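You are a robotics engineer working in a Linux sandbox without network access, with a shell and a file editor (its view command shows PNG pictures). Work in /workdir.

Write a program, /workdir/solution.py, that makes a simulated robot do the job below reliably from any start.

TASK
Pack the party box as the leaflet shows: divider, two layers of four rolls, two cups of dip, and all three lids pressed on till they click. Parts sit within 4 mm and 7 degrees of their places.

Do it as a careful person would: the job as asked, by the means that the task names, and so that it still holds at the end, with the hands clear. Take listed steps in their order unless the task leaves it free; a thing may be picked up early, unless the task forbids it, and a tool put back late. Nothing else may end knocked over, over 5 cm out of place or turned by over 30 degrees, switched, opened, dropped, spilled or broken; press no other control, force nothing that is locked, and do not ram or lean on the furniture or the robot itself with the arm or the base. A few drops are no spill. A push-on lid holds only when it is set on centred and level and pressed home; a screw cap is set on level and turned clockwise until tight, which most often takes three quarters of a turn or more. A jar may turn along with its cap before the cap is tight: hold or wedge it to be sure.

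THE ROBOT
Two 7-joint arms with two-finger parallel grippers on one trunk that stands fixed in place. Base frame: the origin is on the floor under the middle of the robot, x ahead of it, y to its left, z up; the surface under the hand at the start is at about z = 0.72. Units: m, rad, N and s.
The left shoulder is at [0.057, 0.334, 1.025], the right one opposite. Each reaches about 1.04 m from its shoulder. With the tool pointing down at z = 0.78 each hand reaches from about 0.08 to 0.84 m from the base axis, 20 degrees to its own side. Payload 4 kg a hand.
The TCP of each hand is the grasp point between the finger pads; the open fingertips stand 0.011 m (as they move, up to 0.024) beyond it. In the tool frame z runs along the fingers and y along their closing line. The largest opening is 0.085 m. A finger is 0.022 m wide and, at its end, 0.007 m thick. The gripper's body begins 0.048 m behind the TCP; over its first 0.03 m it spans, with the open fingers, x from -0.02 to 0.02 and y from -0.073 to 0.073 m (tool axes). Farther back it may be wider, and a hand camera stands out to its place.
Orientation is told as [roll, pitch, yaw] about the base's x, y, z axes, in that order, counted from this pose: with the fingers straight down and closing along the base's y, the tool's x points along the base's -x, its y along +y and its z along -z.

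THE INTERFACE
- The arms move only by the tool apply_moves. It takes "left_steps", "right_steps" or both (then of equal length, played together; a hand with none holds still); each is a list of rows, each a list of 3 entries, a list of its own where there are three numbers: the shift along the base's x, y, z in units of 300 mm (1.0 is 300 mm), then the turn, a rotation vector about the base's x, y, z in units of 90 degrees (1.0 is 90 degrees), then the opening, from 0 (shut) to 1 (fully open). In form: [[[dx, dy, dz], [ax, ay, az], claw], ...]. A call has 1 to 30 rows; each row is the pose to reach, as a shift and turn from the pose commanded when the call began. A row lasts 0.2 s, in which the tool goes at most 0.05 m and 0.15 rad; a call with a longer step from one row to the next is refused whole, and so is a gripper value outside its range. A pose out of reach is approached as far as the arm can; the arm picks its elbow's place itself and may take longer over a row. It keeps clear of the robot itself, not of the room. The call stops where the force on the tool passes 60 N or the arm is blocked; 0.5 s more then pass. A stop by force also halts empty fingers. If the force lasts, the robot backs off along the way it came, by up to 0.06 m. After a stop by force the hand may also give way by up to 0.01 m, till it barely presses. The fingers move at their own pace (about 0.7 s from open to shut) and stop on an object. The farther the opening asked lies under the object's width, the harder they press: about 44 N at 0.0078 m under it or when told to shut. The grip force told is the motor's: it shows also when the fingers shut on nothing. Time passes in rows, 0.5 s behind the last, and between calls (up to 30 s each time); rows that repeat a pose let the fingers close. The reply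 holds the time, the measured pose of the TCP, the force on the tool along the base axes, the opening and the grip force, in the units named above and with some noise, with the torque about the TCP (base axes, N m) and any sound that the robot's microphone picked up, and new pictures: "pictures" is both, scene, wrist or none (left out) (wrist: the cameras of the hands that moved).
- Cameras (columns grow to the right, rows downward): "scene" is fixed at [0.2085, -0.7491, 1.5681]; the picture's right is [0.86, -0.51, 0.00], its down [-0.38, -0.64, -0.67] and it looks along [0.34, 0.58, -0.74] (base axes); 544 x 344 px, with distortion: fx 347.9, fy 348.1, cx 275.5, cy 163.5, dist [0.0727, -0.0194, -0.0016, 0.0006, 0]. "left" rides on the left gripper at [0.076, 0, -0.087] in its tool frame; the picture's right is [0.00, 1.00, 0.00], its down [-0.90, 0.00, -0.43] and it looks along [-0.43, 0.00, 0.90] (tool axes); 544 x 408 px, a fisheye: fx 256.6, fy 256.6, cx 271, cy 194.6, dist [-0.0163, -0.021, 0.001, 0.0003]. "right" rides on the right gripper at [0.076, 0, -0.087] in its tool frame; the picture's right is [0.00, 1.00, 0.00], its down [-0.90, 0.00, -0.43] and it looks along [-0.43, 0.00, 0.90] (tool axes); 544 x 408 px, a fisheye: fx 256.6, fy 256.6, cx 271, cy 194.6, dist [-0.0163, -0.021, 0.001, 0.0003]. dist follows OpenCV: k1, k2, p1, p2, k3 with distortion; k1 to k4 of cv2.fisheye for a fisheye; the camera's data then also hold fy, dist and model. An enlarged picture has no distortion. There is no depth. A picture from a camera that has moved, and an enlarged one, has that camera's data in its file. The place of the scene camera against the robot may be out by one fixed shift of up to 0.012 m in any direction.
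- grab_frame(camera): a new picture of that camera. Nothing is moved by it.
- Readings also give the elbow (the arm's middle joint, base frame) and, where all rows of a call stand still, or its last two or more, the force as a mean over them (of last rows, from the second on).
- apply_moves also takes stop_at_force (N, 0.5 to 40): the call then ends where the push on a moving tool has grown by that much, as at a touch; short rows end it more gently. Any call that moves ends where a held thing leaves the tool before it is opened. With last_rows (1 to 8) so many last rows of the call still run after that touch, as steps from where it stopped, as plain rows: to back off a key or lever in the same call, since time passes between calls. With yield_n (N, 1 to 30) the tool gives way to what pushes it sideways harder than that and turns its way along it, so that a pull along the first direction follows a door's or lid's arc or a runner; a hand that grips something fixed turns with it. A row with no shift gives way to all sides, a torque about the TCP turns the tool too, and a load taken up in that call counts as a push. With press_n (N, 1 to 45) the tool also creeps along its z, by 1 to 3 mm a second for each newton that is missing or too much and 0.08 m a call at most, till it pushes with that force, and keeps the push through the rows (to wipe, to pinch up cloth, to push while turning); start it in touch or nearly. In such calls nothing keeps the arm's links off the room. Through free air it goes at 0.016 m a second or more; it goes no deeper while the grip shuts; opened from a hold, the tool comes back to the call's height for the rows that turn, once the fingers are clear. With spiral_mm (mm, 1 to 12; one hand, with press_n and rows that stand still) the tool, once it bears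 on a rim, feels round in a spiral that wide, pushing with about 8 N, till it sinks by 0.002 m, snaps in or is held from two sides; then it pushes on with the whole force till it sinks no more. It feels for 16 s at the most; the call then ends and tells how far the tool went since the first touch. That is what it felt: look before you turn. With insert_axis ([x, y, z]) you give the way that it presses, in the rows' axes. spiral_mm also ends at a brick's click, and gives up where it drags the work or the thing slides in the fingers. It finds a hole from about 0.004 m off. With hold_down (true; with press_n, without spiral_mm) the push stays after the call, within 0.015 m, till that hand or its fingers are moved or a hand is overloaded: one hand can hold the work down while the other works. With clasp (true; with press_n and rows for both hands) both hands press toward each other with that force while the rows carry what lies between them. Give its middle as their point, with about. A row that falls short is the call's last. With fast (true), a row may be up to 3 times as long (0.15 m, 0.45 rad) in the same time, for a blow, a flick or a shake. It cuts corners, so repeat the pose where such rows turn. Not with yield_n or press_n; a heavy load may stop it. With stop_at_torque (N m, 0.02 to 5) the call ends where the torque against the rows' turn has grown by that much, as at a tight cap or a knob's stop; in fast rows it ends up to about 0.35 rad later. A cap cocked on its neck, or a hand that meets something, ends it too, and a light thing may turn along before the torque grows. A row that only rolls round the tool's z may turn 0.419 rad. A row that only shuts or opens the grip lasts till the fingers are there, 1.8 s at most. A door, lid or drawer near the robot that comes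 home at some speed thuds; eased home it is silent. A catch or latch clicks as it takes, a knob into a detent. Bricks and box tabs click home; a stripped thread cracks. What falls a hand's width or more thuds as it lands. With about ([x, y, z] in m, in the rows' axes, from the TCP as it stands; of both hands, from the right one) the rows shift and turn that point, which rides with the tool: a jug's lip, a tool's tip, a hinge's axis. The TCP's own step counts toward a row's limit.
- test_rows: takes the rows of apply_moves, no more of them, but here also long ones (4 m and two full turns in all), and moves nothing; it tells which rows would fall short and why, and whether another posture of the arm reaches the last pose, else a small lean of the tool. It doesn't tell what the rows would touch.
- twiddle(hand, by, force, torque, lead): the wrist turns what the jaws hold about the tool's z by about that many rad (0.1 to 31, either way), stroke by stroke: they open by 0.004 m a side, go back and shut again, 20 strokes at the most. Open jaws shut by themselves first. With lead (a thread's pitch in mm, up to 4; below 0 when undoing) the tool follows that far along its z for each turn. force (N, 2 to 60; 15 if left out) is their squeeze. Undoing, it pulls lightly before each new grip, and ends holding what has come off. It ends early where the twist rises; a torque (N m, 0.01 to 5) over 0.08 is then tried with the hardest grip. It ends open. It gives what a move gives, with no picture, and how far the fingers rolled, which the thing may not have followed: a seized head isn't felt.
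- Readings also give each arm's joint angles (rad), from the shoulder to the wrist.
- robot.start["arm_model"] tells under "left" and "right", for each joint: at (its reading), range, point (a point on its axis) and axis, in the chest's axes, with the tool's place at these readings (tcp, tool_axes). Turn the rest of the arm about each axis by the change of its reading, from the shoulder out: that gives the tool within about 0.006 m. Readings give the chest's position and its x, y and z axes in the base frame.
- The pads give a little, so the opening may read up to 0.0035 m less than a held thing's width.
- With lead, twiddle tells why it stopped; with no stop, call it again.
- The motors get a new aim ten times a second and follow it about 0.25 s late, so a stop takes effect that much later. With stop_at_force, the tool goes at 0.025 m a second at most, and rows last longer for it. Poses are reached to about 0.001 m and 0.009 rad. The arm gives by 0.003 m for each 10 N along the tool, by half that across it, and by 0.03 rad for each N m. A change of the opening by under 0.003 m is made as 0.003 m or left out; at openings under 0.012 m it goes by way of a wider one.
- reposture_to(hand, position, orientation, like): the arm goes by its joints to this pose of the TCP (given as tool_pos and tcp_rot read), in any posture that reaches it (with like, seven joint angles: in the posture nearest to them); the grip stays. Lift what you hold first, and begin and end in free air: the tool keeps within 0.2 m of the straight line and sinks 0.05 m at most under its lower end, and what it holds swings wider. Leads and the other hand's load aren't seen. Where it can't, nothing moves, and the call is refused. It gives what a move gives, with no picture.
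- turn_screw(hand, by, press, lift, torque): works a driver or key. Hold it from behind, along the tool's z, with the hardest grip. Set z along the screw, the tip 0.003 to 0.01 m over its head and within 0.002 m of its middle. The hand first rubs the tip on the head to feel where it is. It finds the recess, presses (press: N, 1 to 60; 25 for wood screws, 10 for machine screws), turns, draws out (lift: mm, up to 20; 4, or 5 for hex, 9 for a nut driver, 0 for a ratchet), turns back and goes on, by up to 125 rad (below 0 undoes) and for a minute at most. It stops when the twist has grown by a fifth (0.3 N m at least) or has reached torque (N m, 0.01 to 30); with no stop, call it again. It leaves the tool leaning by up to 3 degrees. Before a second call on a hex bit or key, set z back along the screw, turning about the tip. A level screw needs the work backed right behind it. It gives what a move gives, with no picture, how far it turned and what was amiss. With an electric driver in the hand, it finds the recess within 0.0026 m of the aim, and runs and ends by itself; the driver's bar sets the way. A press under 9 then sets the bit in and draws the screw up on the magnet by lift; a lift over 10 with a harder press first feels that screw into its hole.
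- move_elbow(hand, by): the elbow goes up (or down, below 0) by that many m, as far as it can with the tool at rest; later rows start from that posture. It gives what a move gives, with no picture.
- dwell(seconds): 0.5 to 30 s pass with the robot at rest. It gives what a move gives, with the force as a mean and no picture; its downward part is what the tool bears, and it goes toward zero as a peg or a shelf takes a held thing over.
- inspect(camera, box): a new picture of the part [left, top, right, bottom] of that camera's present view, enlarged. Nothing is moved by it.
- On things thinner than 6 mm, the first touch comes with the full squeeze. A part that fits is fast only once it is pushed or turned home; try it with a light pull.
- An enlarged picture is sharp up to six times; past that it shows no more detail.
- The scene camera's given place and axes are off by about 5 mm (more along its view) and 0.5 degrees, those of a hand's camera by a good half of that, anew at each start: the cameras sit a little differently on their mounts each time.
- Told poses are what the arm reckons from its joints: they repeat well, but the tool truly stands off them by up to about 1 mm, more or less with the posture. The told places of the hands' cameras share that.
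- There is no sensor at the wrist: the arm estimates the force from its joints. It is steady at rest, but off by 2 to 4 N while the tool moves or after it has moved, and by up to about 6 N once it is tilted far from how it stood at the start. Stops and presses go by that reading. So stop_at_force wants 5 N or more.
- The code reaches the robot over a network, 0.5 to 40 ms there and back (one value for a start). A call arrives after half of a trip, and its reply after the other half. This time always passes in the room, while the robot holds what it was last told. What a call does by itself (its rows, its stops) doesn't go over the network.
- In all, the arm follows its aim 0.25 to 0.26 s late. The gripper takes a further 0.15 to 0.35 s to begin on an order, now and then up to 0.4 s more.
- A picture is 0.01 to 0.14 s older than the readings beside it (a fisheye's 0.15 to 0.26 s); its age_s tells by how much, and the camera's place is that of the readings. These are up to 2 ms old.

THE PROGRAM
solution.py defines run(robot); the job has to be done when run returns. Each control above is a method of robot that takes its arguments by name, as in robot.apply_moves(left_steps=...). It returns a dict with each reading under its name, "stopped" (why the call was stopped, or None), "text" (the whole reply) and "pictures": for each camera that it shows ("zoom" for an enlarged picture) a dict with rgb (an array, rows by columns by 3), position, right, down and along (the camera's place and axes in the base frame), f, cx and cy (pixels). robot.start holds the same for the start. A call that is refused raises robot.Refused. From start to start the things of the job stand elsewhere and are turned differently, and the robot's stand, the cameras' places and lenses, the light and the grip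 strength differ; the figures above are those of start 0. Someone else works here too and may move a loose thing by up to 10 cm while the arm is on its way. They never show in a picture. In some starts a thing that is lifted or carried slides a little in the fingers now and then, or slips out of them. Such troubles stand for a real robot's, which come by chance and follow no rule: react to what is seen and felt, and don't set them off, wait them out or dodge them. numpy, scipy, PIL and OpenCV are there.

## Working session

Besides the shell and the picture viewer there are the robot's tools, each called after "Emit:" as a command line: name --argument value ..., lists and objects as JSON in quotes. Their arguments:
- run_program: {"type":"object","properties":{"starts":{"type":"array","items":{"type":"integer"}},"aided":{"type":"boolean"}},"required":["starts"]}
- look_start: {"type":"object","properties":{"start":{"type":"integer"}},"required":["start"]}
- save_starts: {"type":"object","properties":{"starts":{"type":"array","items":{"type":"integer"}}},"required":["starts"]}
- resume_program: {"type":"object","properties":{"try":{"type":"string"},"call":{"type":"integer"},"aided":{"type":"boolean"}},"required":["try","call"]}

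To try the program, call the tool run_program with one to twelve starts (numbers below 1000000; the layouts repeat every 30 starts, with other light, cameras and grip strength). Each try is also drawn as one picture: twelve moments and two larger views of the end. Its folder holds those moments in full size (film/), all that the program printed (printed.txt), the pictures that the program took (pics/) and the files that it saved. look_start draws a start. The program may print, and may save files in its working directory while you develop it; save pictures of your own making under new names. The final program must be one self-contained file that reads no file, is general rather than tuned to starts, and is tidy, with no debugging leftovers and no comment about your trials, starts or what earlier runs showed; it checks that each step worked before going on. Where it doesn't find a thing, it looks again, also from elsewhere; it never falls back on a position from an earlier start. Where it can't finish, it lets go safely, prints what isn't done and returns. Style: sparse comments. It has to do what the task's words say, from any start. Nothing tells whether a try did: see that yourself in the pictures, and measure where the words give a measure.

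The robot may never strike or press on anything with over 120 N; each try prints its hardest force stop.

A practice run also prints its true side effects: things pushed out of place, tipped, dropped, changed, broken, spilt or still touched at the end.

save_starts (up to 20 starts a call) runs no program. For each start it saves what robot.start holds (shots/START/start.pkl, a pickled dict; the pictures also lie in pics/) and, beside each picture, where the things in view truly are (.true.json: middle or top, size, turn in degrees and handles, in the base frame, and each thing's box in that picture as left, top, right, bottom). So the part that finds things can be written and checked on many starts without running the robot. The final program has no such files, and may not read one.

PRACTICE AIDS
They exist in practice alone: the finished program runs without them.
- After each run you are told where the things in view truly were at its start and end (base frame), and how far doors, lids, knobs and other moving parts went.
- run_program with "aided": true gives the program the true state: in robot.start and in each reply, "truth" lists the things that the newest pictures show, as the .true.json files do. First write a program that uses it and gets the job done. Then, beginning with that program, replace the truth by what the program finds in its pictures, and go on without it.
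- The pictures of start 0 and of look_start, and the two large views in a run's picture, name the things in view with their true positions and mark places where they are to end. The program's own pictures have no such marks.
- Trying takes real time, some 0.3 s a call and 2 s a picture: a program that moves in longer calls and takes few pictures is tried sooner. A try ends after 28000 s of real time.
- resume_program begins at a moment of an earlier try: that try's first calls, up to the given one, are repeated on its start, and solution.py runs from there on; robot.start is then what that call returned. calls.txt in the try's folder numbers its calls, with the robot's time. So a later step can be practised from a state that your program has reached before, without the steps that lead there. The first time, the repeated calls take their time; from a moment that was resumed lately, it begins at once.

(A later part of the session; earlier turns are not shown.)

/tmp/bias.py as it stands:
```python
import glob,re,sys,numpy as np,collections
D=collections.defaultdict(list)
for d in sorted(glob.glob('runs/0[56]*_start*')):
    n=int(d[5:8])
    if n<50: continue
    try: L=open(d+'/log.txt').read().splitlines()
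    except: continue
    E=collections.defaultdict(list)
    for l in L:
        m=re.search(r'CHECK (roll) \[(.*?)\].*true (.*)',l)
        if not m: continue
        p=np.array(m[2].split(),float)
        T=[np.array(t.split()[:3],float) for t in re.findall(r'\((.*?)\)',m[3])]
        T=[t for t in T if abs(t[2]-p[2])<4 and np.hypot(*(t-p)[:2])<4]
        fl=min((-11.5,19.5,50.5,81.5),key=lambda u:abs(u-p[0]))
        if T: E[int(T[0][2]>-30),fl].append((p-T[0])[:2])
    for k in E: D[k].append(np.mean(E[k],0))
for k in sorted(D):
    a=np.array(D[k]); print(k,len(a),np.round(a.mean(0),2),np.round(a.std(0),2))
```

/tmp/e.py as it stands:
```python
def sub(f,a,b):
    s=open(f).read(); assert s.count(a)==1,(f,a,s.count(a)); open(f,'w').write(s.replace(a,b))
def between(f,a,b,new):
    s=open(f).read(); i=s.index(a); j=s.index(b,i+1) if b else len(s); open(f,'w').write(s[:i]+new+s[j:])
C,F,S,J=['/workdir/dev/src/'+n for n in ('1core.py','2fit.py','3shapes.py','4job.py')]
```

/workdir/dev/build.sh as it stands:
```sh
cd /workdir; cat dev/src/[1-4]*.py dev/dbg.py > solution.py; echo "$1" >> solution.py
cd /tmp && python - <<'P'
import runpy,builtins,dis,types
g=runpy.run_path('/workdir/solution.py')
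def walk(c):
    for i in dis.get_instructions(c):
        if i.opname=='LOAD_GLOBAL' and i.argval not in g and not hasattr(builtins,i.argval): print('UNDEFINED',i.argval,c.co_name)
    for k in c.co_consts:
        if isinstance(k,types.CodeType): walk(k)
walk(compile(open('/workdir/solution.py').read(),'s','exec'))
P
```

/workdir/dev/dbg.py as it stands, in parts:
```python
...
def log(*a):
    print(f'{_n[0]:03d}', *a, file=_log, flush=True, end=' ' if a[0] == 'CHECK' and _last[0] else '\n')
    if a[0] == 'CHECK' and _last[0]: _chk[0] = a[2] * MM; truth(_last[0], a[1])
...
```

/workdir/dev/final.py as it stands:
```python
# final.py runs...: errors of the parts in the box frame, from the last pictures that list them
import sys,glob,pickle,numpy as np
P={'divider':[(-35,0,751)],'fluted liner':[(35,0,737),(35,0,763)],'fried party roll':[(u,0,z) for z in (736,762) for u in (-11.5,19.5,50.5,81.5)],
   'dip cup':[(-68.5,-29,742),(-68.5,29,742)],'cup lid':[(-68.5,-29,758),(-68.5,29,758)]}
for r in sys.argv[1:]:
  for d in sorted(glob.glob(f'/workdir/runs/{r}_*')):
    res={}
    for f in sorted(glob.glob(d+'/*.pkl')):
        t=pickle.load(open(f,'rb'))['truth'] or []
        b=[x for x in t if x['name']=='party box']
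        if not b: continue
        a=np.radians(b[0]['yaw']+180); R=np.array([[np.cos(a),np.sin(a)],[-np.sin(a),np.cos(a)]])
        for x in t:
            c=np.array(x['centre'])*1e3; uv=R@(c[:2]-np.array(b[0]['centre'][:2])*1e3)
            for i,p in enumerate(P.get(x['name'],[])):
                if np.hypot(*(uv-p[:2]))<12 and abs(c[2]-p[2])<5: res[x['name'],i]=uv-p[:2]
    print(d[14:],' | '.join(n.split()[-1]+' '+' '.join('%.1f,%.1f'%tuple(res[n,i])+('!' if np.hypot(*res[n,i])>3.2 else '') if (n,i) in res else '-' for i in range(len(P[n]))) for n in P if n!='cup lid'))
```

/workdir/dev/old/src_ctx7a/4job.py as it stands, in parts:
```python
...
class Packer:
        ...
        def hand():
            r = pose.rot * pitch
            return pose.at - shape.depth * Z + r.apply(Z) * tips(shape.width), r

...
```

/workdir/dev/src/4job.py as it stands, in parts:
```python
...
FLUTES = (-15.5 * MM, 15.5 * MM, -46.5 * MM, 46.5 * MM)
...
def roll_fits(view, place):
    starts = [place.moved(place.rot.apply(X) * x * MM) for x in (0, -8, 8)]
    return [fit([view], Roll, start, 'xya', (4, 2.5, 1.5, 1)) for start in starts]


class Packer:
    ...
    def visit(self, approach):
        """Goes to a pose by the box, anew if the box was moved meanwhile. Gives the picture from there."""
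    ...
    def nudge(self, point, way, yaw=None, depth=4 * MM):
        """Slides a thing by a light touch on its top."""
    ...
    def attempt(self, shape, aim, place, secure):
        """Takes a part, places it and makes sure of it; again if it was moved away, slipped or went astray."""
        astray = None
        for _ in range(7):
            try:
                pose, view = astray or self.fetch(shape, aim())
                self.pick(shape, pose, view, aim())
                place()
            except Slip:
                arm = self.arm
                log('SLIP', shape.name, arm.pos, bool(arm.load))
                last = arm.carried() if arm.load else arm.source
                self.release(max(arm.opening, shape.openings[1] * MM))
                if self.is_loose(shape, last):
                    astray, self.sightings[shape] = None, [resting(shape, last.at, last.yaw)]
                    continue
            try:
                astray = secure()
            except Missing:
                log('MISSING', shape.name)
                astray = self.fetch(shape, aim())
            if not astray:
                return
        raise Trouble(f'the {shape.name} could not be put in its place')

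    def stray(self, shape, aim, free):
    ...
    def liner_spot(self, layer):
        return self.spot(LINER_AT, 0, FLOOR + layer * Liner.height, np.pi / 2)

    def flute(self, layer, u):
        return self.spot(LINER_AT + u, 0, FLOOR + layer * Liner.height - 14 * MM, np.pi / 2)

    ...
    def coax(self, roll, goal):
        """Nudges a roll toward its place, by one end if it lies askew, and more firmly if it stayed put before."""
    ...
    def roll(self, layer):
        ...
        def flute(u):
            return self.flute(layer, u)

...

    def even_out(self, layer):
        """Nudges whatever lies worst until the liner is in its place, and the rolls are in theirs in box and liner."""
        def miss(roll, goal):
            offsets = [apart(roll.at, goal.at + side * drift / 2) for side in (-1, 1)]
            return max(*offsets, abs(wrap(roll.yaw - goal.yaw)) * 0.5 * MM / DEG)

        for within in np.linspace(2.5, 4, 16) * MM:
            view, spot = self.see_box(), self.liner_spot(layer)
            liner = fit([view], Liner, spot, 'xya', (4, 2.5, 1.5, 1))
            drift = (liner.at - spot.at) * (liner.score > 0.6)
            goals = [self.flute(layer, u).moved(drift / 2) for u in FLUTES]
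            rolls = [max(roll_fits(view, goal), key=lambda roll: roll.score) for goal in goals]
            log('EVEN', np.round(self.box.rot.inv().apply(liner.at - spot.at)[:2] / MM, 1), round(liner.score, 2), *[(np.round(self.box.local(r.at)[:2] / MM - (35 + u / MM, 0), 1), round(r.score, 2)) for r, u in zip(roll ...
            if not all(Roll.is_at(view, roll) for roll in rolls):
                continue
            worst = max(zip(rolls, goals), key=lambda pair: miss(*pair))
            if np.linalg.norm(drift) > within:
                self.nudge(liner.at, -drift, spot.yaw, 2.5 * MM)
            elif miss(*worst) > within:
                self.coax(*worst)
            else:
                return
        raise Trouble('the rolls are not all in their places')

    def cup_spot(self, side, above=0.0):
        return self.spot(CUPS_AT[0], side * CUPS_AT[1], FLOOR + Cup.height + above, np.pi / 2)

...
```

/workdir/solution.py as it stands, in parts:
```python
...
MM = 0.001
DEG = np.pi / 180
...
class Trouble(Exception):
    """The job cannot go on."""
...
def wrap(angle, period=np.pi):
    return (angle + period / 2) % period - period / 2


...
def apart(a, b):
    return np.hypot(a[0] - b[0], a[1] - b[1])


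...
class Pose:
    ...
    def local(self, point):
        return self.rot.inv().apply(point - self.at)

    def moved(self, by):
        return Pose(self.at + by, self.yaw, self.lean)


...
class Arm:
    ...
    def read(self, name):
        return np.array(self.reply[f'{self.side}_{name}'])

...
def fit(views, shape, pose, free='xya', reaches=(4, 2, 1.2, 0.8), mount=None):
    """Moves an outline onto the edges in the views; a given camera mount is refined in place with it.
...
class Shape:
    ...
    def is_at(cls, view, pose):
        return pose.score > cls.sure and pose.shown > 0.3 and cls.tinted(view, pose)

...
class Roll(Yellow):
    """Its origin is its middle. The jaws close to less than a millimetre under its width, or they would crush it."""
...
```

```bash
cd /workdir; cat > dev/meas.py <<'E'
# lines: start | box x y yaw | kind x y z yaw ; ...
import sys,numpy as np
P={'d':[(-35,0)],'l':[(35,0)],'r':[(u,0) for u in (-11.5,19.5,50.5,81.5)],'c':[(-68.5,-29),(-68.5,29)],'k':[(-68.5,-29),(-68.5,29)],'b':[(0,0)]}
for line in sys.stdin:
    if not line.strip(): continue
    s,b,rest=line.split('|'); bx,by,ba=map(float,b.split()); a=np.radians(ba+180); R=np.array([[np.cos(a),np.sin(a)],[-np.sin(a),np.cos(a)]])
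    out={}
    for it in rest.split(';'):
        k,*n=it.split(); x,y,z,yaw=map(float,n); uv=R@[x-bx,y-by]
        e=min(np.hypot(*(uv-p)) for p in P[k]); t=abs((yaw-ba+45)%90-45) if k in 'dlrb' else 0
        o=out.setdefault(k,[0,0,0]); o[0]=max(o[0],e); o[1]=max(o[1],t); o[2]+=1
    print(s,' '.join(f'{k}x{o[2]} {o[0]:.1f}mm/{o[1]:.0f}' for k,o in out.items()))
E
python dev/meas.py <<'E'
200|537 -230 -90|d 538 -265 751 -90;l 537 -195 763 -90;r 538 -242 762 -1;r 538 -150 762 0;l 539 -197 737 -90;r 536 -180 762 0;r 537 -212 762 0;c 508 -298 742 0;c 568 -298 742 0;b 537 -230 789 -90
201|459 -191 -90|d 459 -226 751 -90;l 460 -156 763 -90;r 460 -203 762 -1;r 460 -110 762 0;l 459 -155 737 -90;r 459 -141 762 0;r 461 -173 762 0;c 430 -259 742 0;c 489 -259 742 0;b 459 -191 789 -90
202|562 -242 -96.5|d 558 -277 751 -97;l 566 -207 763 -97;r 561 -251 762 -7;r 571 -161 762 -8;r 570 -193 762 -8;r 564 -222 762 -5;c 526 -307 742 0;c 583 -313 742 0;b 562 -242 789 -97
203|520 -244 -88|d 521 -279 751 -88;l 518 -209 763 -88;r 521 -256 762 2;r 517 -162 762 1;l 521 -209 737 -88;r 517 -226 762 2;r 519 -194 762 1;c 493 -313 742 0;c 552 -311 742 0;b 520 -244 789 -88
204|433 -149 -90|d 433 -184 751 -90;l 432 -116 763 -90;r 433 -161 762 0;r 433 -99 762 0;l 432 -114 737 -90;r 431 -70 762 0;r 433 -130 762 1;c 403 -217 742 0;c 463 -217 742 0;b 433 -149 789 -90
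205|521 -88 -81|d 527 -122 751 -81;l 513 -53 763 -80;r 523 -100 762 10;r 513 -39 762 10;l 515 -53 737 -80;r 507 -8 762 10;r 517 -70 762 9;c 501 -160 742 0;c 562 -149 742 0;b 521 -88 789 -81
206|538 -280 -90|d 538 -315 751 -90;l 538 -245 763 -89;r 539 -291 762 1;r 538 -230 762 1;r 537 -291 736 0;r 539 -230 736 1;l 538 -245 737 -90;r 537 -200 762 0;r 538 -259 762 -1;r 538 -197 736 0;r 537 -260 736 0;c 568 -348 742 0;c 509 -348 742 0
207|432 -88 -90|d 432 -123 751 -90;r 432 -99 762 -1;r 431 -38 762 0;r 434 -69 762 -2;l 432 -53 763 -90;r 432 -8 762 0;c 462 -155 742 0;c 403 -159 742 0;b 432 -88 789 -90
208|538 -180 -90|d 538 -215 751 -90;l 537 -145 763 -90;r 537 -191 762 0;r 537 -129 762 0;r 538 -161 762 1;l 537 -145 737 -90;r 538 -99 762 0;c 509 -247 742 0;c 568 -247 742 0;b 538 -180 789 -90
209|386 -278 -93|d 384 -312 751 -93;l 388 -243 763 -93;r 385 -288 762 -4;r 389 -229 762 -4;r 383 -291 736 -3;r 386 -227 736 -3;l 386 -243 737 -93;r 391 -197 762 -3;r 386 -259 762 -3;r 388 -194 736 -3;r 388 -259 736 -4;c 353 -344 742 0;c 413 -347 742 0
210|581 -144 -83|d 586 -178 751 -83;l 576 -109 737 -83;r 582 -156 762 6;r 575 -94 762 7;l 576 -109 763 -83;r 570 -64 762 6;r 577 -124 762 7;c 560 -214 742 0;c 619 -207 742 0;b 581 -144 789 -83
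211|437 -279 -90|d 437 -315 751 -90;l 437 -244 737 -89;r 437 -290 762 0;r 437 -229 762 0;r 437 -292 736 1;r 436 -228 736 1;l 437 -245 763 -90;r 436 -199 762 0;r 439 -259 762 -1;r 437 -197 736 1;r 436 -261 736 0;c 409 -348 742 0;c 468 -347 742 0
E
python - <<'E'
import cv2,numpy as np
ims=[cv2.imread(f'/workdir/runs/063_start{s}/film.png') for s in (206,209,211)]
print(ims[0].shape)
E
head -5 runs/063_start206/calls.txt; tail -12 runs/063_start206/calls.txt | cut -c1-250; ls runs/063_start206/pics | tail -4
```

```text
200 dx1 1.0mm/0 lx2 2.8mm/0 rx4 1.8mm/1 cx2 2.1mm/0 bx1 0.0mm/0
201 dx1 0.0mm/0 lx2 1.0mm/0 rx4 2.5mm/1 cx2 1.1mm/0 bx1 0.0mm/0
202 dx1 0.2mm/0 lx1 0.2mm/0 rx4 2.6mm/2 cx2 0.6mm/0 bx1 0.0mm/0
203 dx1 0.2mm/0 lx2 2.2mm/0 rx4 2.8mm/1 cx2 0.8mm/0 bx1 0.0mm/0
204 dx1 0.0mm/0 lx2 2.2mm/0 rx4 3.2mm/1 cx2 1.1mm/0 bx1 0.0mm/0
205 dx1 0.8mm/0 lx2 2.6mm/1 rx4 1.6mm/1 cx2 2.7mm/0 bx1 0.0mm/0
206 dx1 0.0mm/0 lx2 0.0mm/1 rx8 1.8mm/1 cx2 1.1mm/0
207 dx1 0.0mm/0 rx4 2.1mm/2 lx1 0.0mm/0 cx2 2.5mm/0 bx1 0.0mm/0
208 dx1 0.0mm/0 lx2 1.0mm/0 rx4 1.1mm/1 cx2 1.8mm/0 bx1 0.0mm/0
209 dx1 1.0mm/0 lx2 1.8mm/0 rx8 3.5mm/1 cx2 1.9mm/0
210 dx1 1.0mm/0 lx2 0.8mm/0 rx4 1.7mm/1 cx2 1.7mm/0 bx1 0.0mm/0
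211 dx1 1.0mm/0 lx2 1.0mm/1 rx8 2.1mm/1 cx2 2.1mm/0
(1000, 1280, 3)
1 7.8 s reposture_to
2 9.5 s move_elbow
3 18.9 s reposture_to
4 20.6 s apply_moves
5 20.7 s grab_frame
529 673.2 s apply_moves
530 674.4 s apply_moves
531 675.5 s apply_moves
532 676.6 s apply_moves
533 677.8 s apply_moves
534 678.9 s apply_moves
535 679.6 s apply_moves
536 680.4 s apply_moves
537 684.1 s apply_moves
538 684.1 s grab_frame
539 685.0 s apply_moves
540 688.1 s apply_moves
576_right.json
576_right.png
587_right.json
587_right.png
```

View /workdir/runs/063_start206/film.png

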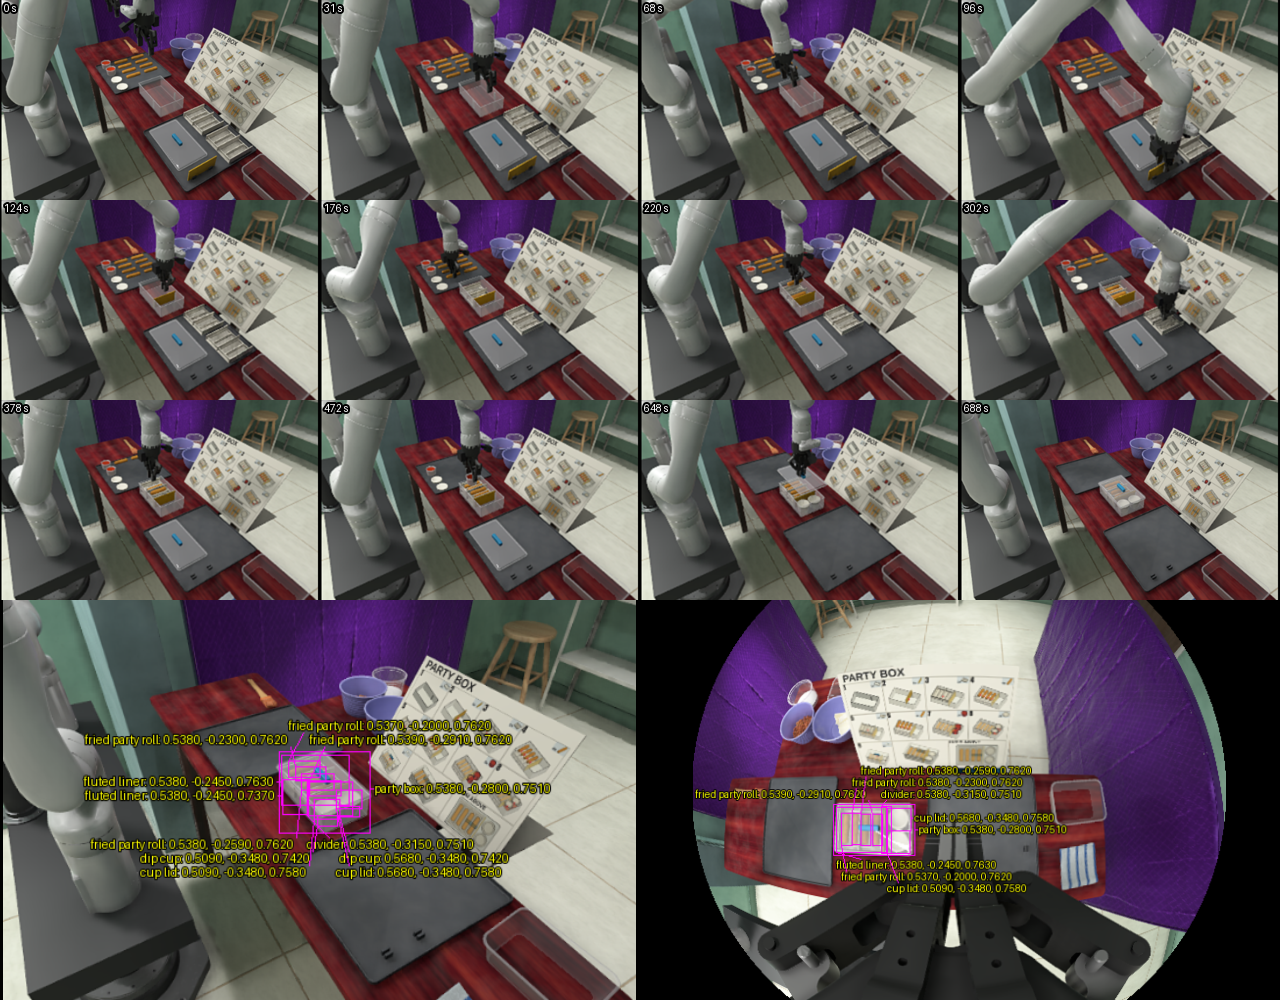

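```bash
cd /workdir; python - <<'E'
import cv2,numpy as np,glob
ims=[]
for s in (206,209,211,208):
    f=sorted(glob.glob(f'/workdir/runs/063_start{s}/pics/*_right.png')+glob.glob(f'/workdir/runs/063_start{s}/pics/*_left.png'))[-1]
    im=cv2.imread(f); cv2.putText(im,str(s),(5,25),0,0.8,(0,255,255),2); ims.append(im)
cv2.imwrite('pics/m.png',np.vstack([np.hstack(ims[:2]),np.hstack(ims[2:])]))
E
```

```text
(no output)
```

View /workdir/pics/m.png

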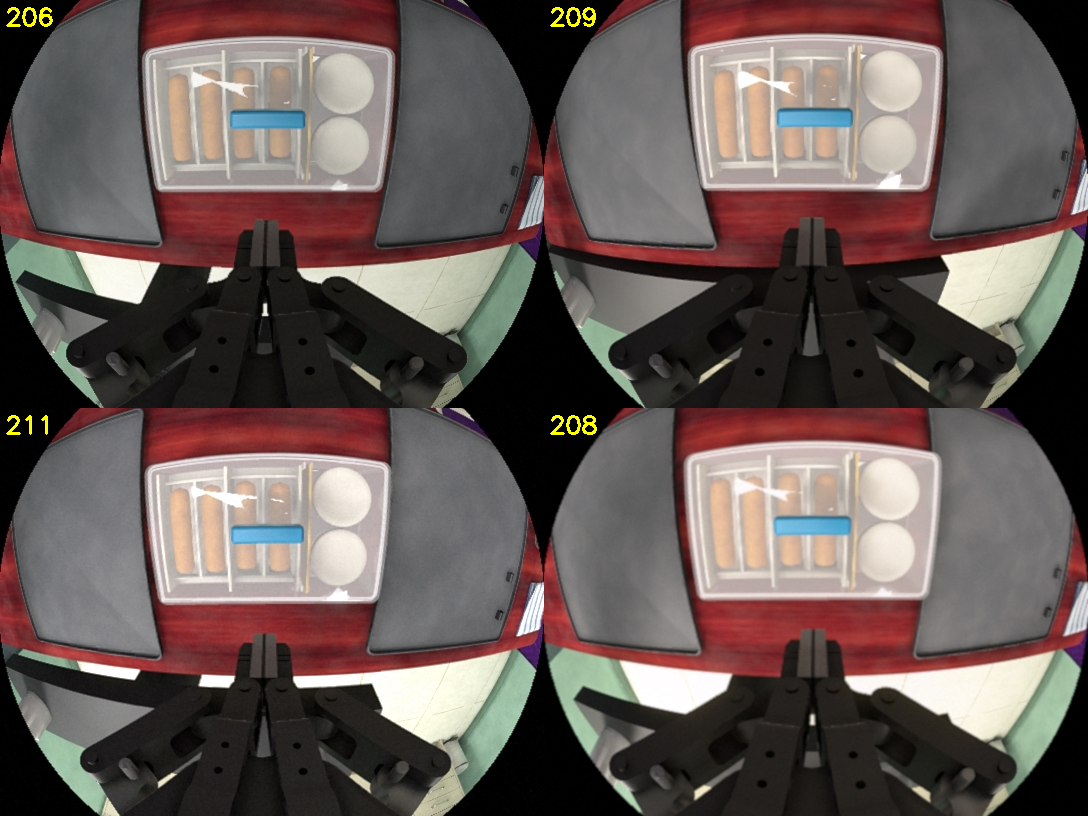

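```bash
cd /workdir; cp solution.py dev/old/solution_063.py; cp -r dev/src dev/old/src_063; cat > /tmp/ed.py <<'E'
exec(open('/tmp/e.py').read())
between(J,"    def even_out(self, layer):","    def cup_spot(","""    def see_layer(self, layer):
        \"\"\"The rolls of a full layer, and how far their liner has been dragged along.\"\"\"
        def from_above():
            spot = self.liner_spot(layer)
            return self.arm.look(spot.at, 0.17, spot.yaw, ahead=0.0)

        for look in (self.see_box, lambda: self.visit(from_above)) * 2:
            view, spot = look(), self.liner_spot(layer)
            rolls = [max(roll_fits(view, self.flute(layer, u)), key=lambda roll: roll.score) for u in FLUTES]
            if all(Roll.is_at(view, roll) for roll in rolls):
                liner = fit([view], Liner, spot, 'xya', (4, 2.5, 1.5, 1))
                log('EVEN', np.round(self.box.rot.inv().apply(liner.at - spot.at)[:2] / MM, 1), round(liner.score, 2), *[f'{np.round(self.box.local(r.at)[:2] / MM - (35 + u / MM, 0), 1)}{r.score:.2f}' for r, u in zip(rolls, FLUTES)])
                for r in rolls: log('CHECK', 'roll', np.round(self.box.local(r.at) / MM, 1), 0, 'even')  #dev
                return rolls, (liner.at - spot.at) * (liner.score > 0.6)
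        raise Trouble('a roll is not to be seen in its flute')

    def even_out(self, layer):
        \"\"\"Nudges whatever lies worst until the liner is in its place, and the rolls are in theirs in box and liner.\"\"\"
        def miss(roll, goal):
            offsets = [apart(roll.at, goal.at + side * drift / 2) for side in (-1, 1)]
            return max(*offsets, abs(wrap(roll.yaw - goal.yaw)) * 0.5 * MM / DEG)

        for within in np.linspace(2.5, 4, 16) * MM:
            rolls, drift = self.see_layer(layer)
            goals = [self.flute(layer, u).moved(drift / 2) for u in FLUTES]
            worst = max(zip(rolls, goals), key=lambda pair: miss(*pair))
            if np.linalg.norm(drift) > within:
                spot = self.liner_spot(layer)
                self.nudge(spot.at + drift, -drift, spot.yaw, 2.5 * MM)
            elif miss(*worst) > within:
                self.coax(*worst)
            else:
                return
        raise Trouble('the rolls do not stay in their places')

""")
sub(J,"""                log('SLIP', shape.name, arm.pos, bool(arm.load))
""","""                log('SLIP', shape.name, arm.pos, bool(arm.load))
                print(f'The {shape.name}', 'slipped.' if arm.load else 'was not gripped.')
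""")
sub(J,"""            if not astray:
                return
""","""            if not astray:
                return
            print(f'The {shape.name} went astray and is taken anew.')
""")
E
python /tmp/ed.py; sed -n '/def attempt/,/def stray/p' dev/src/4job.py; bash dev/build.sh "SKIP=('cup','box lid')"; sed -i 's/for look in (self.see_box, lambda: self.visit(from_above)) \* 2:/for look in (lambda: self.visit(from_above), self.see_box) * 2:/' solution.py; grep -n "for look in" solution.py
```

```text
    def attempt(self, shape, aim, place, secure):
        """Takes a part, places it and makes sure of it; again if it was moved away, slipped or went astray."""
        astray = None
        for _ in range(7):
            try:
                pose, view = astray or self.fetch(shape, aim())
                self.pick(shape, pose, view, aim())
                place()
            except Slip:
                arm = self.arm
                log('SLIP', shape.name, arm.pos, bool(arm.load))
                print(f'The {shape.name}', 'slipped.' if arm.load else 'was not gripped.')
                last = arm.carried() if arm.load else arm.source
                self.release(max(arm.opening, shape.openings[1] * MM))
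                if self.is_loose(shape, last):
                    astray, self.sightings[shape] = None, [resting(shape, last.at, last.yaw)]
                    continue
            try:
                astray = secure()
            except Missing:
                log('MISSING', shape.name)
                astray = self.fetch(shape, aim())
            if not astray:
                return
            print(f'The {shape.name} went astray and is taken anew.')
        raise Trouble(f'the {shape.name} could not be put in its place')

    def stray(self, shape, aim, free):
1284:        for look in (lambda: self.visit(from_above), self.see_box) * 2:
```

Emit:
run_program --starts '[81,95,97,98,99]' --aided true

```text
start 81: the program ran to its end; ended at 506 s after 374 calls; force stops 0; side effects: none; picture: runs/064_start81/film.png
truly, at the start (base frame, m): party box middle [0.457, -0.192, 0.751], turned -90.0 degrees; divider middle [0.405, -0.587, 0.751], turned -90.0 degrees; fluted liner middle [0.568, -0.395, 0.737], turned -90.0 degrees; fried party roll middle [0.56, 0.231, 0.734], turned 0.0 degrees; fried party roll middle [0.56, 0.176, 0.734], turned 0.0 degrees; fried party roll middle [0.56, 0.121, 0.734], turned 0.0 degrees; fried party roll middle [0.559, 0.066, 0.734], turned 0.0 degrees; fluted liner middle [0.568, -0.545, 0.737], turned -90.0 degrees; fried party roll middle [0.453, 0.232, 0.734], turned 0.0 degrees; fried party roll middle [0.453, 0.177, 0.734], turned 0.0 degrees; fried party roll middle [0.453, 0.122, 0.734], turned 0.0 degrees; fried party roll middle [0.452, 0.067, 0.734], turned 0.0 degrees; dip cup middle [0.361, 0.227, 0.742], turned -90.0 degrees; dip cup middle [0.361, 0.154, 0.742], turned -90.0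 degrees; cup lid middle [0.36, 0.081, 0.728], turned -90.0 degrees; cup lid middle [0.36, 0.008, 0.728], turned -90.0 degrees
truly, at the end (base frame, m): party box middle [0.458, -0.192, 0.751], turned -90.0 degrees; divider middle [0.458, -0.227, 0.751], turned -90.0 degrees; fluted liner middle [0.459, -0.158, 0.763], turned -91.0 degrees; fried party roll middle [0.457, -0.204, 0.762], turned -1.0 degrees; fried party roll middle [0.459, -0.111, 0.762], turned -1.0 degrees; fluted liner middle [0.459, -0.157, 0.737], turned -90.0 degrees; fried party roll middle [0.458, -0.142, 0.762], turned 0.0 degrees; fried party roll middle [0.458, -0.173, 0.762], turned 0.0 degrees; dip cup middle [0.361, 0.227, 0.742], turned -90.0 degrees; dip cup middle [0.361, 0.154, 0.742], turned -90.0 degrees; cup lid middle [0.36, 0.081, 0.728], turned -90.0 degrees; cup lid middle [0.36, 0.008, 0.728], turned -90.0 degrees; party box lid middle [0.405, -0.437, 0.737], turned -90.0 degrees
The box is packed and all three lids clicked.

start 95: the program ran to its end; ended at 490 s after 368 calls; force stops 0; side effects: none; picture: runs/064_start95/film.png
truly, at the start (base frame, m): party box middle [0.425, -0.233, 0.751], turned -85.0 degrees; divider middle [0.355, -0.637, 0.751], turned -90.0 degrees; fluted liner middle [0.518, -0.445, 0.737], turned -90.0 degrees; fried party roll middle [0.52, 0.179, 0.734], turned 2.0 degrees; fried party roll middle [0.522, 0.124, 0.734], turned 2.0 degrees; fried party roll middle [0.524, 0.069, 0.734], turned 2.0 degrees; fried party roll middle [0.526, 0.014, 0.734], turned 2.0 degrees; fluted liner middle [0.518, -0.595, 0.737], turned -90.0 degrees; fried party roll middle [0.413, 0.175, 0.734], turned 2.0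 degrees; fried party roll middle [0.415, 0.12, 0.734], turned 2.0 degrees; fried party roll middle [0.417, 0.065, 0.734], turned 2.0 degrees; fried party roll middle [0.419, 0.01, 0.734], turned 2.0 degrees; dip cup middle [0.321, 0.166, 0.742], turned -88.0 degrees; dip cup middle [0.324, 0.093, 0.742], turned -88.0 degrees; cup lid middle [0.327, 0.02, 0.728], turned -88.0 degrees; cup lid middle [0.329, -0.053, 0.728], turned -88.0 degrees
truly, at the end (base frame, m): party box middle [0.426, -0.234, 0.751], turned -85.0 degrees; divider middle [0.43, -0.269, 0.751], turned -85.0 degrees; fluted liner middle [0.423, -0.2, 0.763], turned -85.0 degrees; fried party roll middle [0.428, -0.245, 0.762], turned 5.0 degrees; fried party roll middle [0.422, -0.184, 0.762], turned 6.0 degrees; fried party roll middle [0.428, -0.248, 0.736], turned 5.0 degrees; fried party roll middle [0.422, -0.184, 0.736], turned 5.0 degrees; fluted liner middle [0.423, -0.199, 0.737], turned -85.0 degrees; fried party roll middle [0.419, -0.155, 0.762], turned 5.0 degrees; fried party roll middle [0.424, -0.215, 0.762], turned 6.0 degrees; fried party roll middle [0.42, -0.152, 0.736], turned 6.0 degrees; fried party roll middle [0.425, -0.217, 0.736], turned 5.0 degrees; dip cup middle [0.321, 0.166, 0.742], turned -88.0 degrees; dip cup middle [0.324, 0.093, 0.742], turned -88.0 degrees; cup lid middle [0.327, 0.02, 0.728], turned -88.0 degrees; cup lid middle [0.329, -0.053, 0.728], turned -88.0 degrees
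The box is packed and all three lids clicked.

start 97: the program ran to its end; ended at 559 s after 425 calls; force stops 0; side effects: none; picture: runs/064_start97/film.png
truly, at the start (base frame, m): party box middle [0.517, -0.081, 0.751], turned -86.0 degrees; divider middle [0.455, -0.487, 0.751], turned -90.0 degrees; fluted liner middle [0.618, -0.295, 0.737], turned -90.0 degrees; fried party roll middle [0.621, 0.332, 0.734], turned 1.0 degrees; fried party roll middle [0.622, 0.277, 0.734], turned 1.0 degrees; fried party roll middle [0.623, 0.222, 0.734], turned 1.0 degrees; fried party roll middle [0.625, 0.167, 0.734], turned 1.0 degrees; fluted liner middle [0.618, -0.445, 0.737], turned -90.0 degrees; fried party roll middle [0.514, 0.33, 0.734], turned 1.0 degrees; fried party roll middle [0.515, 0.275, 0.734], turned 1.0 degrees; fried party roll middle [0.516, 0.22, 0.734], turned 1.0 degrees; fried party roll middle [0.518, 0.165, 0.734], turned 1.0 degrees; dip cup middle [0.422, 0.322, 0.742], turned -89.0 degrees; dip cup middle [0.424, 0.249, 0.742], turned -89.0 degrees; cup lid middle [0.425, 0.176, 0.728], turned -89.0 degrees; cup lid middle [0.427, 0.103, 0.728], turned -89.0 degrees
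truly, at the end (base frame, m): party box middle [0.518, -0.082, 0.751], turned -85.0 degrees; divider middle [0.521, -0.116, 0.751], turned -86.0 degrees; fluted liner middle [0.515, -0.047, 0.763], turned -86.0 degrees; fried party roll middle [0.518, -0.092, 0.762], turned 5.0 degrees; fried party roll middle [0.515, -0.033, 0.762], turned 5.0 degrees; fried party roll middle [0.513, -0.003, 0.762], turned 4.0 degrees; fried party roll middle [0.516, -0.063, 0.762], turned 4.0 degrees; dip cup middle [0.422, 0.322, 0.742], turned -89.0 degrees; dip cup middle [0.424, 0.249, 0.742], turned -89.0 degrees; cup lid middle [0.425, 0.176, 0.728], turned -89.0 degrees; cup lid middle [0.427, 0.103, 0.728], turned -89.0 degrees; party box lid middle [0.455, -0.337, 0.737], turned -90.0 degrees
The box is packed and all three lids clicked.

start 98: the program ran to its end; ended at 497 s after 372 calls; force stops 0; side effects: none; picture: runs/064_start98/film.png
truly, at the start (base frame, m): party box middle [0.436, -0.247, 0.751], turned -88.0 degrees; divider middle [0.355, -0.637, 0.751], turned -90.0 degrees; fluted liner middle [0.518, -0.445, 0.737], turned -90.0 degrees; fried party roll middle [0.528, 0.178, 0.734], turned 1.0 degrees; fried party roll middle [0.529, 0.123, 0.734], turned 1.0 degrees; fried party roll middle [0.529, 0.068, 0.734], turned 1.0 degrees; fried party roll middle [0.53, 0.013, 0.734], turned 1.0 degrees; fluted liner middle [0.518, -0.595, 0.737], turned -90.0 degrees; fried party roll middle [0.421, 0.177, 0.734], turned 1.0 degrees; fried party roll middle [0.422, 0.122, 0.734], turned 1.0 degrees; fried party roll middle [0.422, 0.067, 0.734], turned 1.0 degrees; fried party roll middle [0.423, 0.012, 0.734], turned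 1.0 degrees; dip cup middle [0.329, 0.17, 0.742], turned -89.0 degrees; dip cup middle [0.33, 0.097, 0.742], turned -89.0 degrees; cup lid middle [0.331, 0.024, 0.728], turned -89.0 degrees; cup lid middle [0.331, -0.049, 0.728], turned -89.0 degrees
truly, at the end (base frame, m): party box middle [0.437, -0.247, 0.751], turned -88.0 degrees; divider middle [0.438, -0.282, 0.751], turned -88.0 degrees; fluted liner middle [0.434, -0.213, 0.737], turned -88.0 degrees; fried party roll middle [0.439, -0.261, 0.762], turned 2.0 degrees; fried party roll middle [0.435, -0.198, 0.762], turned 3.0 degrees; fried party roll middle [0.437, -0.261, 0.736], turned 2.0 degrees; fried party roll middle [0.434, -0.197, 0.736], turned 2.0 degrees; fluted liner middle [0.437, -0.214, 0.763], turned -88.0 degrees; fried party roll middle [0.436, -0.167, 0.762], turned 2.0 degrees; fried party roll middle [0.436, -0.228, 0.762], turned 2.0 degrees; fried party roll middle [0.433, -0.167, 0.736], turned 2.0 degrees; fried party roll middle [0.436, -0.227, 0.736], turned 2.0 degrees; dip cup middle [0.329, 0.17, 0.742], turned -89.0 degrees; dip cup middle [0.33, 0.097, 0.742], turned -89.0 degrees; cup lid middle [0.331, 0.024, 0.728], turned -89.0 degrees; cup lid middle [0.331, -0.049, 0.728], turned -89.0 degrees
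The liner was not gripped.
The box is packed and all three lids clicked.

start 99: the program ran to its end; ended at 459 s after 344 calls; force stops 0; side effects: none; picture: runs/064_start99/film.png
truly, at the start (base frame, m): party box middle [0.522, -0.188, 0.751], turned -87.0 degrees; divider middle [0.455, -0.587, 0.751], turned -90.0 degrees; fluted liner middle [0.618, -0.395, 0.737], turned -90.0 degrees; fried party roll middle [0.603, 0.234, 0.734], turned 0.0 degrees; fried party roll middle [0.603, 0.179, 0.734], turned 0.0 degrees; fried party roll middle [0.603, 0.124, 0.734], turned 0.0 degrees; fried party roll middle [0.603, 0.069, 0.734], turned 0.0 degrees; fluted liner middle [0.618, -0.545, 0.737], turned -90.0 degrees; fried party roll middle [0.496, 0.234, 0.734], turned 0.0 degrees; fried party roll middle [0.496, 0.179, 0.734], turned 0.0 degrees; fried party roll middle [0.496, 0.124, 0.734], turned 0.0 degrees; fried party roll middle [0.496, 0.069, 0.734], turned 0.0 degrees; dip cup middle [0.404, 0.227, 0.742], turned -90.0 degrees; dip cup middle [0.404, 0.154, 0.742], turned -90.0 degrees; cup lid middle [0.404, 0.081, 0.728], turned -90.0 degrees; cup lid middle [0.405, 0.008, 0.728], turned -90.0 degrees
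truly, at the end (base frame, m): party box middle [0.523, -0.188, 0.751], turned -87.0 degrees; divider middle [0.525, -0.223, 0.751], turned -87.0 degrees; fluted liner middle [0.521, -0.153, 0.763], turned -87.0 degrees; fried party roll middle [0.523, -0.199, 0.762], turned 3.0 degrees; fried party roll middle [0.521, -0.138, 0.762], turned 4.0 degrees; fried party roll middle [0.523, -0.17, 0.762], turned 2.0 degrees; fluted liner middle [0.521, -0.153, 0.737], turned -87.0 degrees; fried party roll middle [0.519, -0.108, 0.762], turned 3.0 degrees; dip cup middle [0.404, 0.227, 0.742], turned -90.0 degrees; dip cup middle [0.404, 0.154, 0.742], turned -90.0 degrees; cup lid middle [0.404, 0.081, 0.728], turned -90.0 degrees; cup lid middle [0.405, 0.008, 0.728], turned -90.0 degrees; party box lid middle [0.455, -0.437, 0.737], turned -90.0 degrees
The box is packed and all three lids clicked.
```

```bash
cd /workdir; python dev/final.py 064; for d in runs/064_*; do echo "### $d"; grep -E "EVEN|nudge" $d/log.txt | cut -c1-150; done; sed -e "s/0\[56\]\*_start/064_start/" -e "s/CHECK (roll) \\\\\[(.\*?)\\\\\].\*true/CHECK (roll) \\\\[(.*?)\\\\].*even true/" /tmp/bias.py > /tmp/bias2.py; python /tmp/bias2.py; grep -B6 -A6 SLIP runs/064_start98/log.txt | cut -c1-200
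```

```text
064_start81 divider 0.0,-0.0 | liner 0.0,-1.0 -1.0,-1.0 | roll -2.5,1.0 -0.5,1.0 -2.5,0.0 -0.5,0.0 -0.5,1.0 -0.5,0.0 -0.5,0.0 -0.5,-1.0 | cup - -
064_start95 divider -0.2,-0.9 | liner 0.1,-0.1 -0.9,0.0 | roll -2.6,-0.8 -2.5,-0.5 -0.3,-0.4 0.7,-1.2 0.4,-1.0 -0.4,0.3 -0.3,-0.4 -2.2,0.1 | cup - -
064_start97 divider 0.9,-0.0 | liner 0.1,-0.1 0.1,-0.1 | roll -1.6,-0.9 0.6,0.2 -0.4,-1.4 -1.4,-2.0 1.5,0.9 -0.4,0.3 -1.4,-1.3 -2.4,-1.9 | cup - -
064_start98 divider -0.0,0.2 | liner -0.9,1.8 -2.0,-1.2 | roll -2.5,0.5 0.5,0.3 -0.4,1.3 -1.4,1.2 -2.6,-1.5 -0.5,0.3 -1.5,0.3 -1.5,-1.8 | cup - -
064_start99 divider -0.1,-0.2 | liner 0.1,0.2 0.1,0.2 | roll 0.6,1.6 1.5,-0.1 -0.4,0.4 -1.3,0.8 0.5,0.6 -1.5,-0.9 -0.5,-0.6 -1.4,-0.2 | cup - -
### runs/064_start81
044 EVEN [ 0.5 -0.1] 0.94 [0.4 2.2]1.00 [2.5 1.3]1.00 [-1.5  1.4]1.00 [1.4 0.8]1.00
045   nudge [-6.2 -1.4] touch -1.9 False [2.  0.6 1.9]
046 EVEN [-0.1 -0.2] 0.94 [-0.2  2. ]1.00 [-1.7  0.6]1.00 [-2.   1.3]1.00 [0.7 0.7]1.00
068 EVEN [-0.2 -0.1] 0.88 [0.2 1.1]1.00 [0.5 0.8]1.00 [-0.2  1.7]1.00 [1.7 2.1]1.00
069   nudge [-1.8 -2.1] touch -2.3 False [ 0.1 -2.1  1. ]
070 EVEN [-0.3 -0.2] 0.97 [-0.1  1.1]1.00 [0.5 0.8]1.00 [-0.2  1.7]1.00 [-0.2  0.2]1.00
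### runs/064_start95
044 EVEN [-0.1  0.1] 0.92 [-2.   0.4]1.00 [-0. -0.]1.00 [-2.4  0.1]1.00 [ 1.4 -0.7]1.00
066 EVEN [-0.4  0.3] 0.88 [-0.3  3.7]1.00 [-1.4  3. ]1.00 [ 0.5 -0.4]1.00 [-1.9  0.5]1.00
067   nudge [ 0.1 -3.6] touch -2.4 False [0.4 1.  2.3]
068 EVEN [-0.4  0.4] 0.9 [-0.   0.9]1.00 [-1.4  3. ]1.00 [ 0.6 -0.3]1.00 [-1.9  0.5]1.00
069   nudge [ 1.2 -2.9] touch -2.4 False [ 0.  -0.1  5.3]
070 EVEN [-0.4  0.4] 0.9 [0. 1.]1.00 [-0.4  0.8]1.00 [ 0.6 -0.3]1.00 [-2.   0.6]1.00
### runs/064_start97
044 EVEN [-0.2 -0.1] 1.0 [ 1.1 -2.5]1.00 [-0.1 -1. ]1.00 [-1.4 -0.6]1.00 [-0.5 -1.3]1.00
045   nudge [-1.2  2.5] touch -2.1 False [-0.8 -1.4  3.3]
046 EVEN [-0.4 -0. ] 1.0 [0.4 0.8]1.00 [-0.3 -0.8]1.00 [-1.6 -0.3]1.00 [-0.7 -1.2]1.00
070 EVEN [-0.4  0.6] 1.0 [-0.2  3.6]1.00 [-0.9 -0.7]1.00 [0.9 1.1]1.00 [-1.6 -0.6]1.00
071   nudge [ 0.  -3.3] touch -2.3 False [ 0.3 -1.7  0.2]
072 EVEN [-0.4  0.6] 0.99 [-0.4  0.4]1.00 [-0.9 -1. ]1.00 [0.9 1.2]1.00 [-1.6 -0.5]1.00
### runs/064_start98
044 EVEN [-1.6  0.1] 0.97 [ 0.2 -1.1]1.00 [-0.3 -0.7]1.00 [-2.9 -1.2]1.00 [-1.4 -1.1]1.00
045   nudge [2.  1.2] touch -2.0 True [-1.2  0.   2.1]
046 EVEN [-1.6  0.2] 0.98 [ 0.2 -1.1]1.00 [-0.3 -0.7]1.00 [-2.8 -1. ]1.00 [-1.3 -1.1]1.00
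047   nudge [2.  1.1] touch -2.4 False [-1.5 -1.   2.4]
048 EVEN [-1.6  0.2] 0.98 [-0.1 -1. ]1.00 [-0.3 -0.7]1.00 [-2.9 -1. ]1.00 [-1.4 -1.1]1.00
049   nudge [2.  1.1] touch -2.8 False [-0.8 -0.7  2.2]
050 EVEN [-1.6  0.2] 0.98 [ 0.2 -1. ]1.00 [-0.2 -0.6]1.00 [-2.8 -0.9]1.00 [-1.3 -1. ]1.00
051   nudge [2. 1.] touch -2.3 False [-2.1 -2.4  1. ]
052 EVEN [-0.7  1.5] 0.98 [1.1 0.4]1.00 [0.6 0.8]1.00 [-1.8  0.4]1.00 [-0.5  0.3]1.00
077 EVEN [1.  0.1] 0.95 [2.9 1.7]1.00 [1.3 2.1]1.00 [0.7 0. ]1.00 [ 1.9 -0.3]1.00
078   nudge [-6.4 -1.7] touch -1.6 False [-0.3 -1.5  0.6]
079 EVEN [-1.4 -1.6] 0.99 [0.5 0.1]1.00 [-1.1  0.5]1.00 [-1.7 -1.6]1.00 [-0.5 -1.9]1.00
### runs/064_start99
044 EVEN [-0.2 -0. ] 0.98 [1.5 0.5]1.00 [-0.2  0.5]1.00 [0.2 1.8]1.00 [-1.3  0.2]1.00
066 EVEN [-0.2 -0.1] 0.99 [-1.4 -0.5]1.00 [-0.1 -0.6]1.00 [0.2 0.6]1.00 [-0.9 -0.6]1.00
(0, -11.5) 5 [0.1  0.29] [0.25 0.52]
(0, 19.5) 5 [0.29 0.44] [0.35 0.22]
(0, 50.5) 5 [0.52 0.13] [0.22 0.32]
(0, 81.5) 5 [ 0.83 -0.  ] [0.33 0.76]
(1, -11.5) 5 [-0.01  0.26] [0.4 0.4]
(1, 19.5) 5 [0.39 0.47] [0.22 0.32]
(1, 50.5) 5 [0.67 0.38] [0.2  0.22]
(1, 81.5) 5 [0.7  0.49] [0.32 0.76]
052 CHECK roll [ 51.1   0.8 -46. ] 0 even true (50 1 -46 a0 t0)
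052 CHECK roll [-13.3   0.4 -46. ] 0 even true (-14 0 -46 a0 t72)
052 CHECK roll [ 81.    0.3 -46. ] 0 even true (80 1 -46 a0 t72)
052 == liner 2 325.3
054   top 0.1
054 near liner [516.0 -598.6 750.0 a179.8 s0.31] [-1.7 -3.4 -1. ] pitch 0
054 SLIP liner [ 0.5175 -0.5955  0.8009] False
055 search liner 0.19 [523.8 -588.4 750.0 a180.0 s0.58] [[523.8 -526.3 750.0 a-0.0 s0.97]]
057   top 0.3
057 near liner [523.6 -526.3 750.0 a180.0 s0.98] [-0.1  0.1  0. ] pitch 0
057 grip 0.004 20.4
059 lowered 0.2 [-1.4  0.   2. ] False
060 CHECK liner [34.1 -0.2 -6.3] [-0.2  0.3 -0. ] 0.97 true (34 2 -45 a0 t0) (34 -0 -19 a0 t0)
```

```bash
cd /workdir; cat > /tmp/ed.py <<'E'
exec(open('/tmp/e.py').read())
sub(J,"""'slipped.' if arm.load else 'was not gripped.')""","""'slipped from the hand.' if arm.load else 'has to be taken anew.')""")
sub(J,"""went astray and is taken anew.""","""is not in its place and is taken anew.""")
E
python /tmp/ed.py; python dev/tidy.py /workdir/solution.py; cp -r dev/src dev/old/src_065; cp solution.py dev/old/solution_065.py; grep -n -E "[^.]log\(|open\(|pickle|truth|#dev|skip" solution.py; grep -n "print(" solution.py; sed -n '/def see_layer/,/def cup_spot/p' solution.py; tail -22 solution.py
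```

```text
unused view in tinted 549
unused pose in tinted 549
unused eye in outline 559
unused eye in outline 607
unused eye in outline 695
unused eye in outline 707
once __call__
1439 lines; longest 120 ; over 120: 0
1068:                print(f'The {shape.name}', 'slipped from the hand.' if arm.load else 'has to be taken anew.')
1080:            print(f'The {shape.name} is not in its place and is taken anew.')
1432:        print('The box is packed and all three lids clicked.')
1434:        print(f'Stopped: {trouble}. Not done:', ', '.join(name for name, _, _ in steps))
1439:        print(f'The arm could not be drawn back: {trouble}')
    def see_layer(self, layer):
        """The rolls of a full layer, and how far their liner has been dragged along."""
        def from_above():
            spot = self.liner_spot(layer)
            return self.arm.look(spot.at, 0.17, spot.yaw, ahead=0.0)

        for look in (self.see_box, lambda: self.visit(from_above)) * 2:
            view, spot = look(), self.liner_spot(layer)
            rolls = [max(roll_fits(view, self.flute(layer, u)), key=lambda roll: roll.score) for u in FLUTES]
            if all(Roll.is_at(view, roll) for roll in rolls):
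                liner = fit([view], Liner, spot, 'xya', (4, 2.5, 1.5, 1))
                return rolls, (liner.at - spot.at) * (liner.score > 0.6)
        raise Trouble('a roll is not to be seen in its flute')

    def even_out(self, layer):
        """Nudges whatever lies worst until the liner is in its place, and the rolls are in theirs in box and liner."""
        def miss(roll, goal):
            offsets = [apart(roll.at, goal.at + side * drift / 2) for side in (-1, 1)]
            return max(*offsets, abs(wrap(roll.yaw - goal.yaw)) * 0.5 * MM / DEG)

        for within in np.linspace(2.5, 4, 16) * MM:
            rolls, drift = self.see_layer(layer)
            goals = [self.flute(layer, u).moved(drift / 2) for u in FLUTES]
            worst = max(zip(rolls, goals), key=lambda pair: miss(*pair))
            if np.linalg.norm(drift) > within:
                spot = self.liner_spot(layer)
                self.nudge(spot.at + drift, -drift, spot.yaw, 2.5 * MM)
            elif miss(*worst) > within:
                self.coax(*worst)
            else:
                return
        raise Trouble('the rolls do not stay in their places')

    def cup_spot(self, side, above=0.0):
            yield f'cup {i + 1}', self.cup, (side,)
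        for i, side in enumerate((-1, 1)):
            yield f'cup lid {i + 1}', self.cup_lid, (side,)
        yield 'box lid', self.box_lid, ()


def run(robot):
    packer = Packer(robot)
    steps = list(packer.steps())
    try:
        while steps:
            _, step, arguments = steps[0]
            step(*arguments)
            steps.pop(0)
        print('The box is packed and all three lids clicked.')
    except (Trouble, robot.Refused, ValueError) as trouble:
        print(f'Stopped: {trouble}. Not done:', ', '.join(name for name, _, _ in steps))
    try:
        packer.put_back()
        packer.arm.park()
    except (Trouble, robot.Refused) as trouble:
        print(f'The arm could not be drawn back: {trouble}')
```

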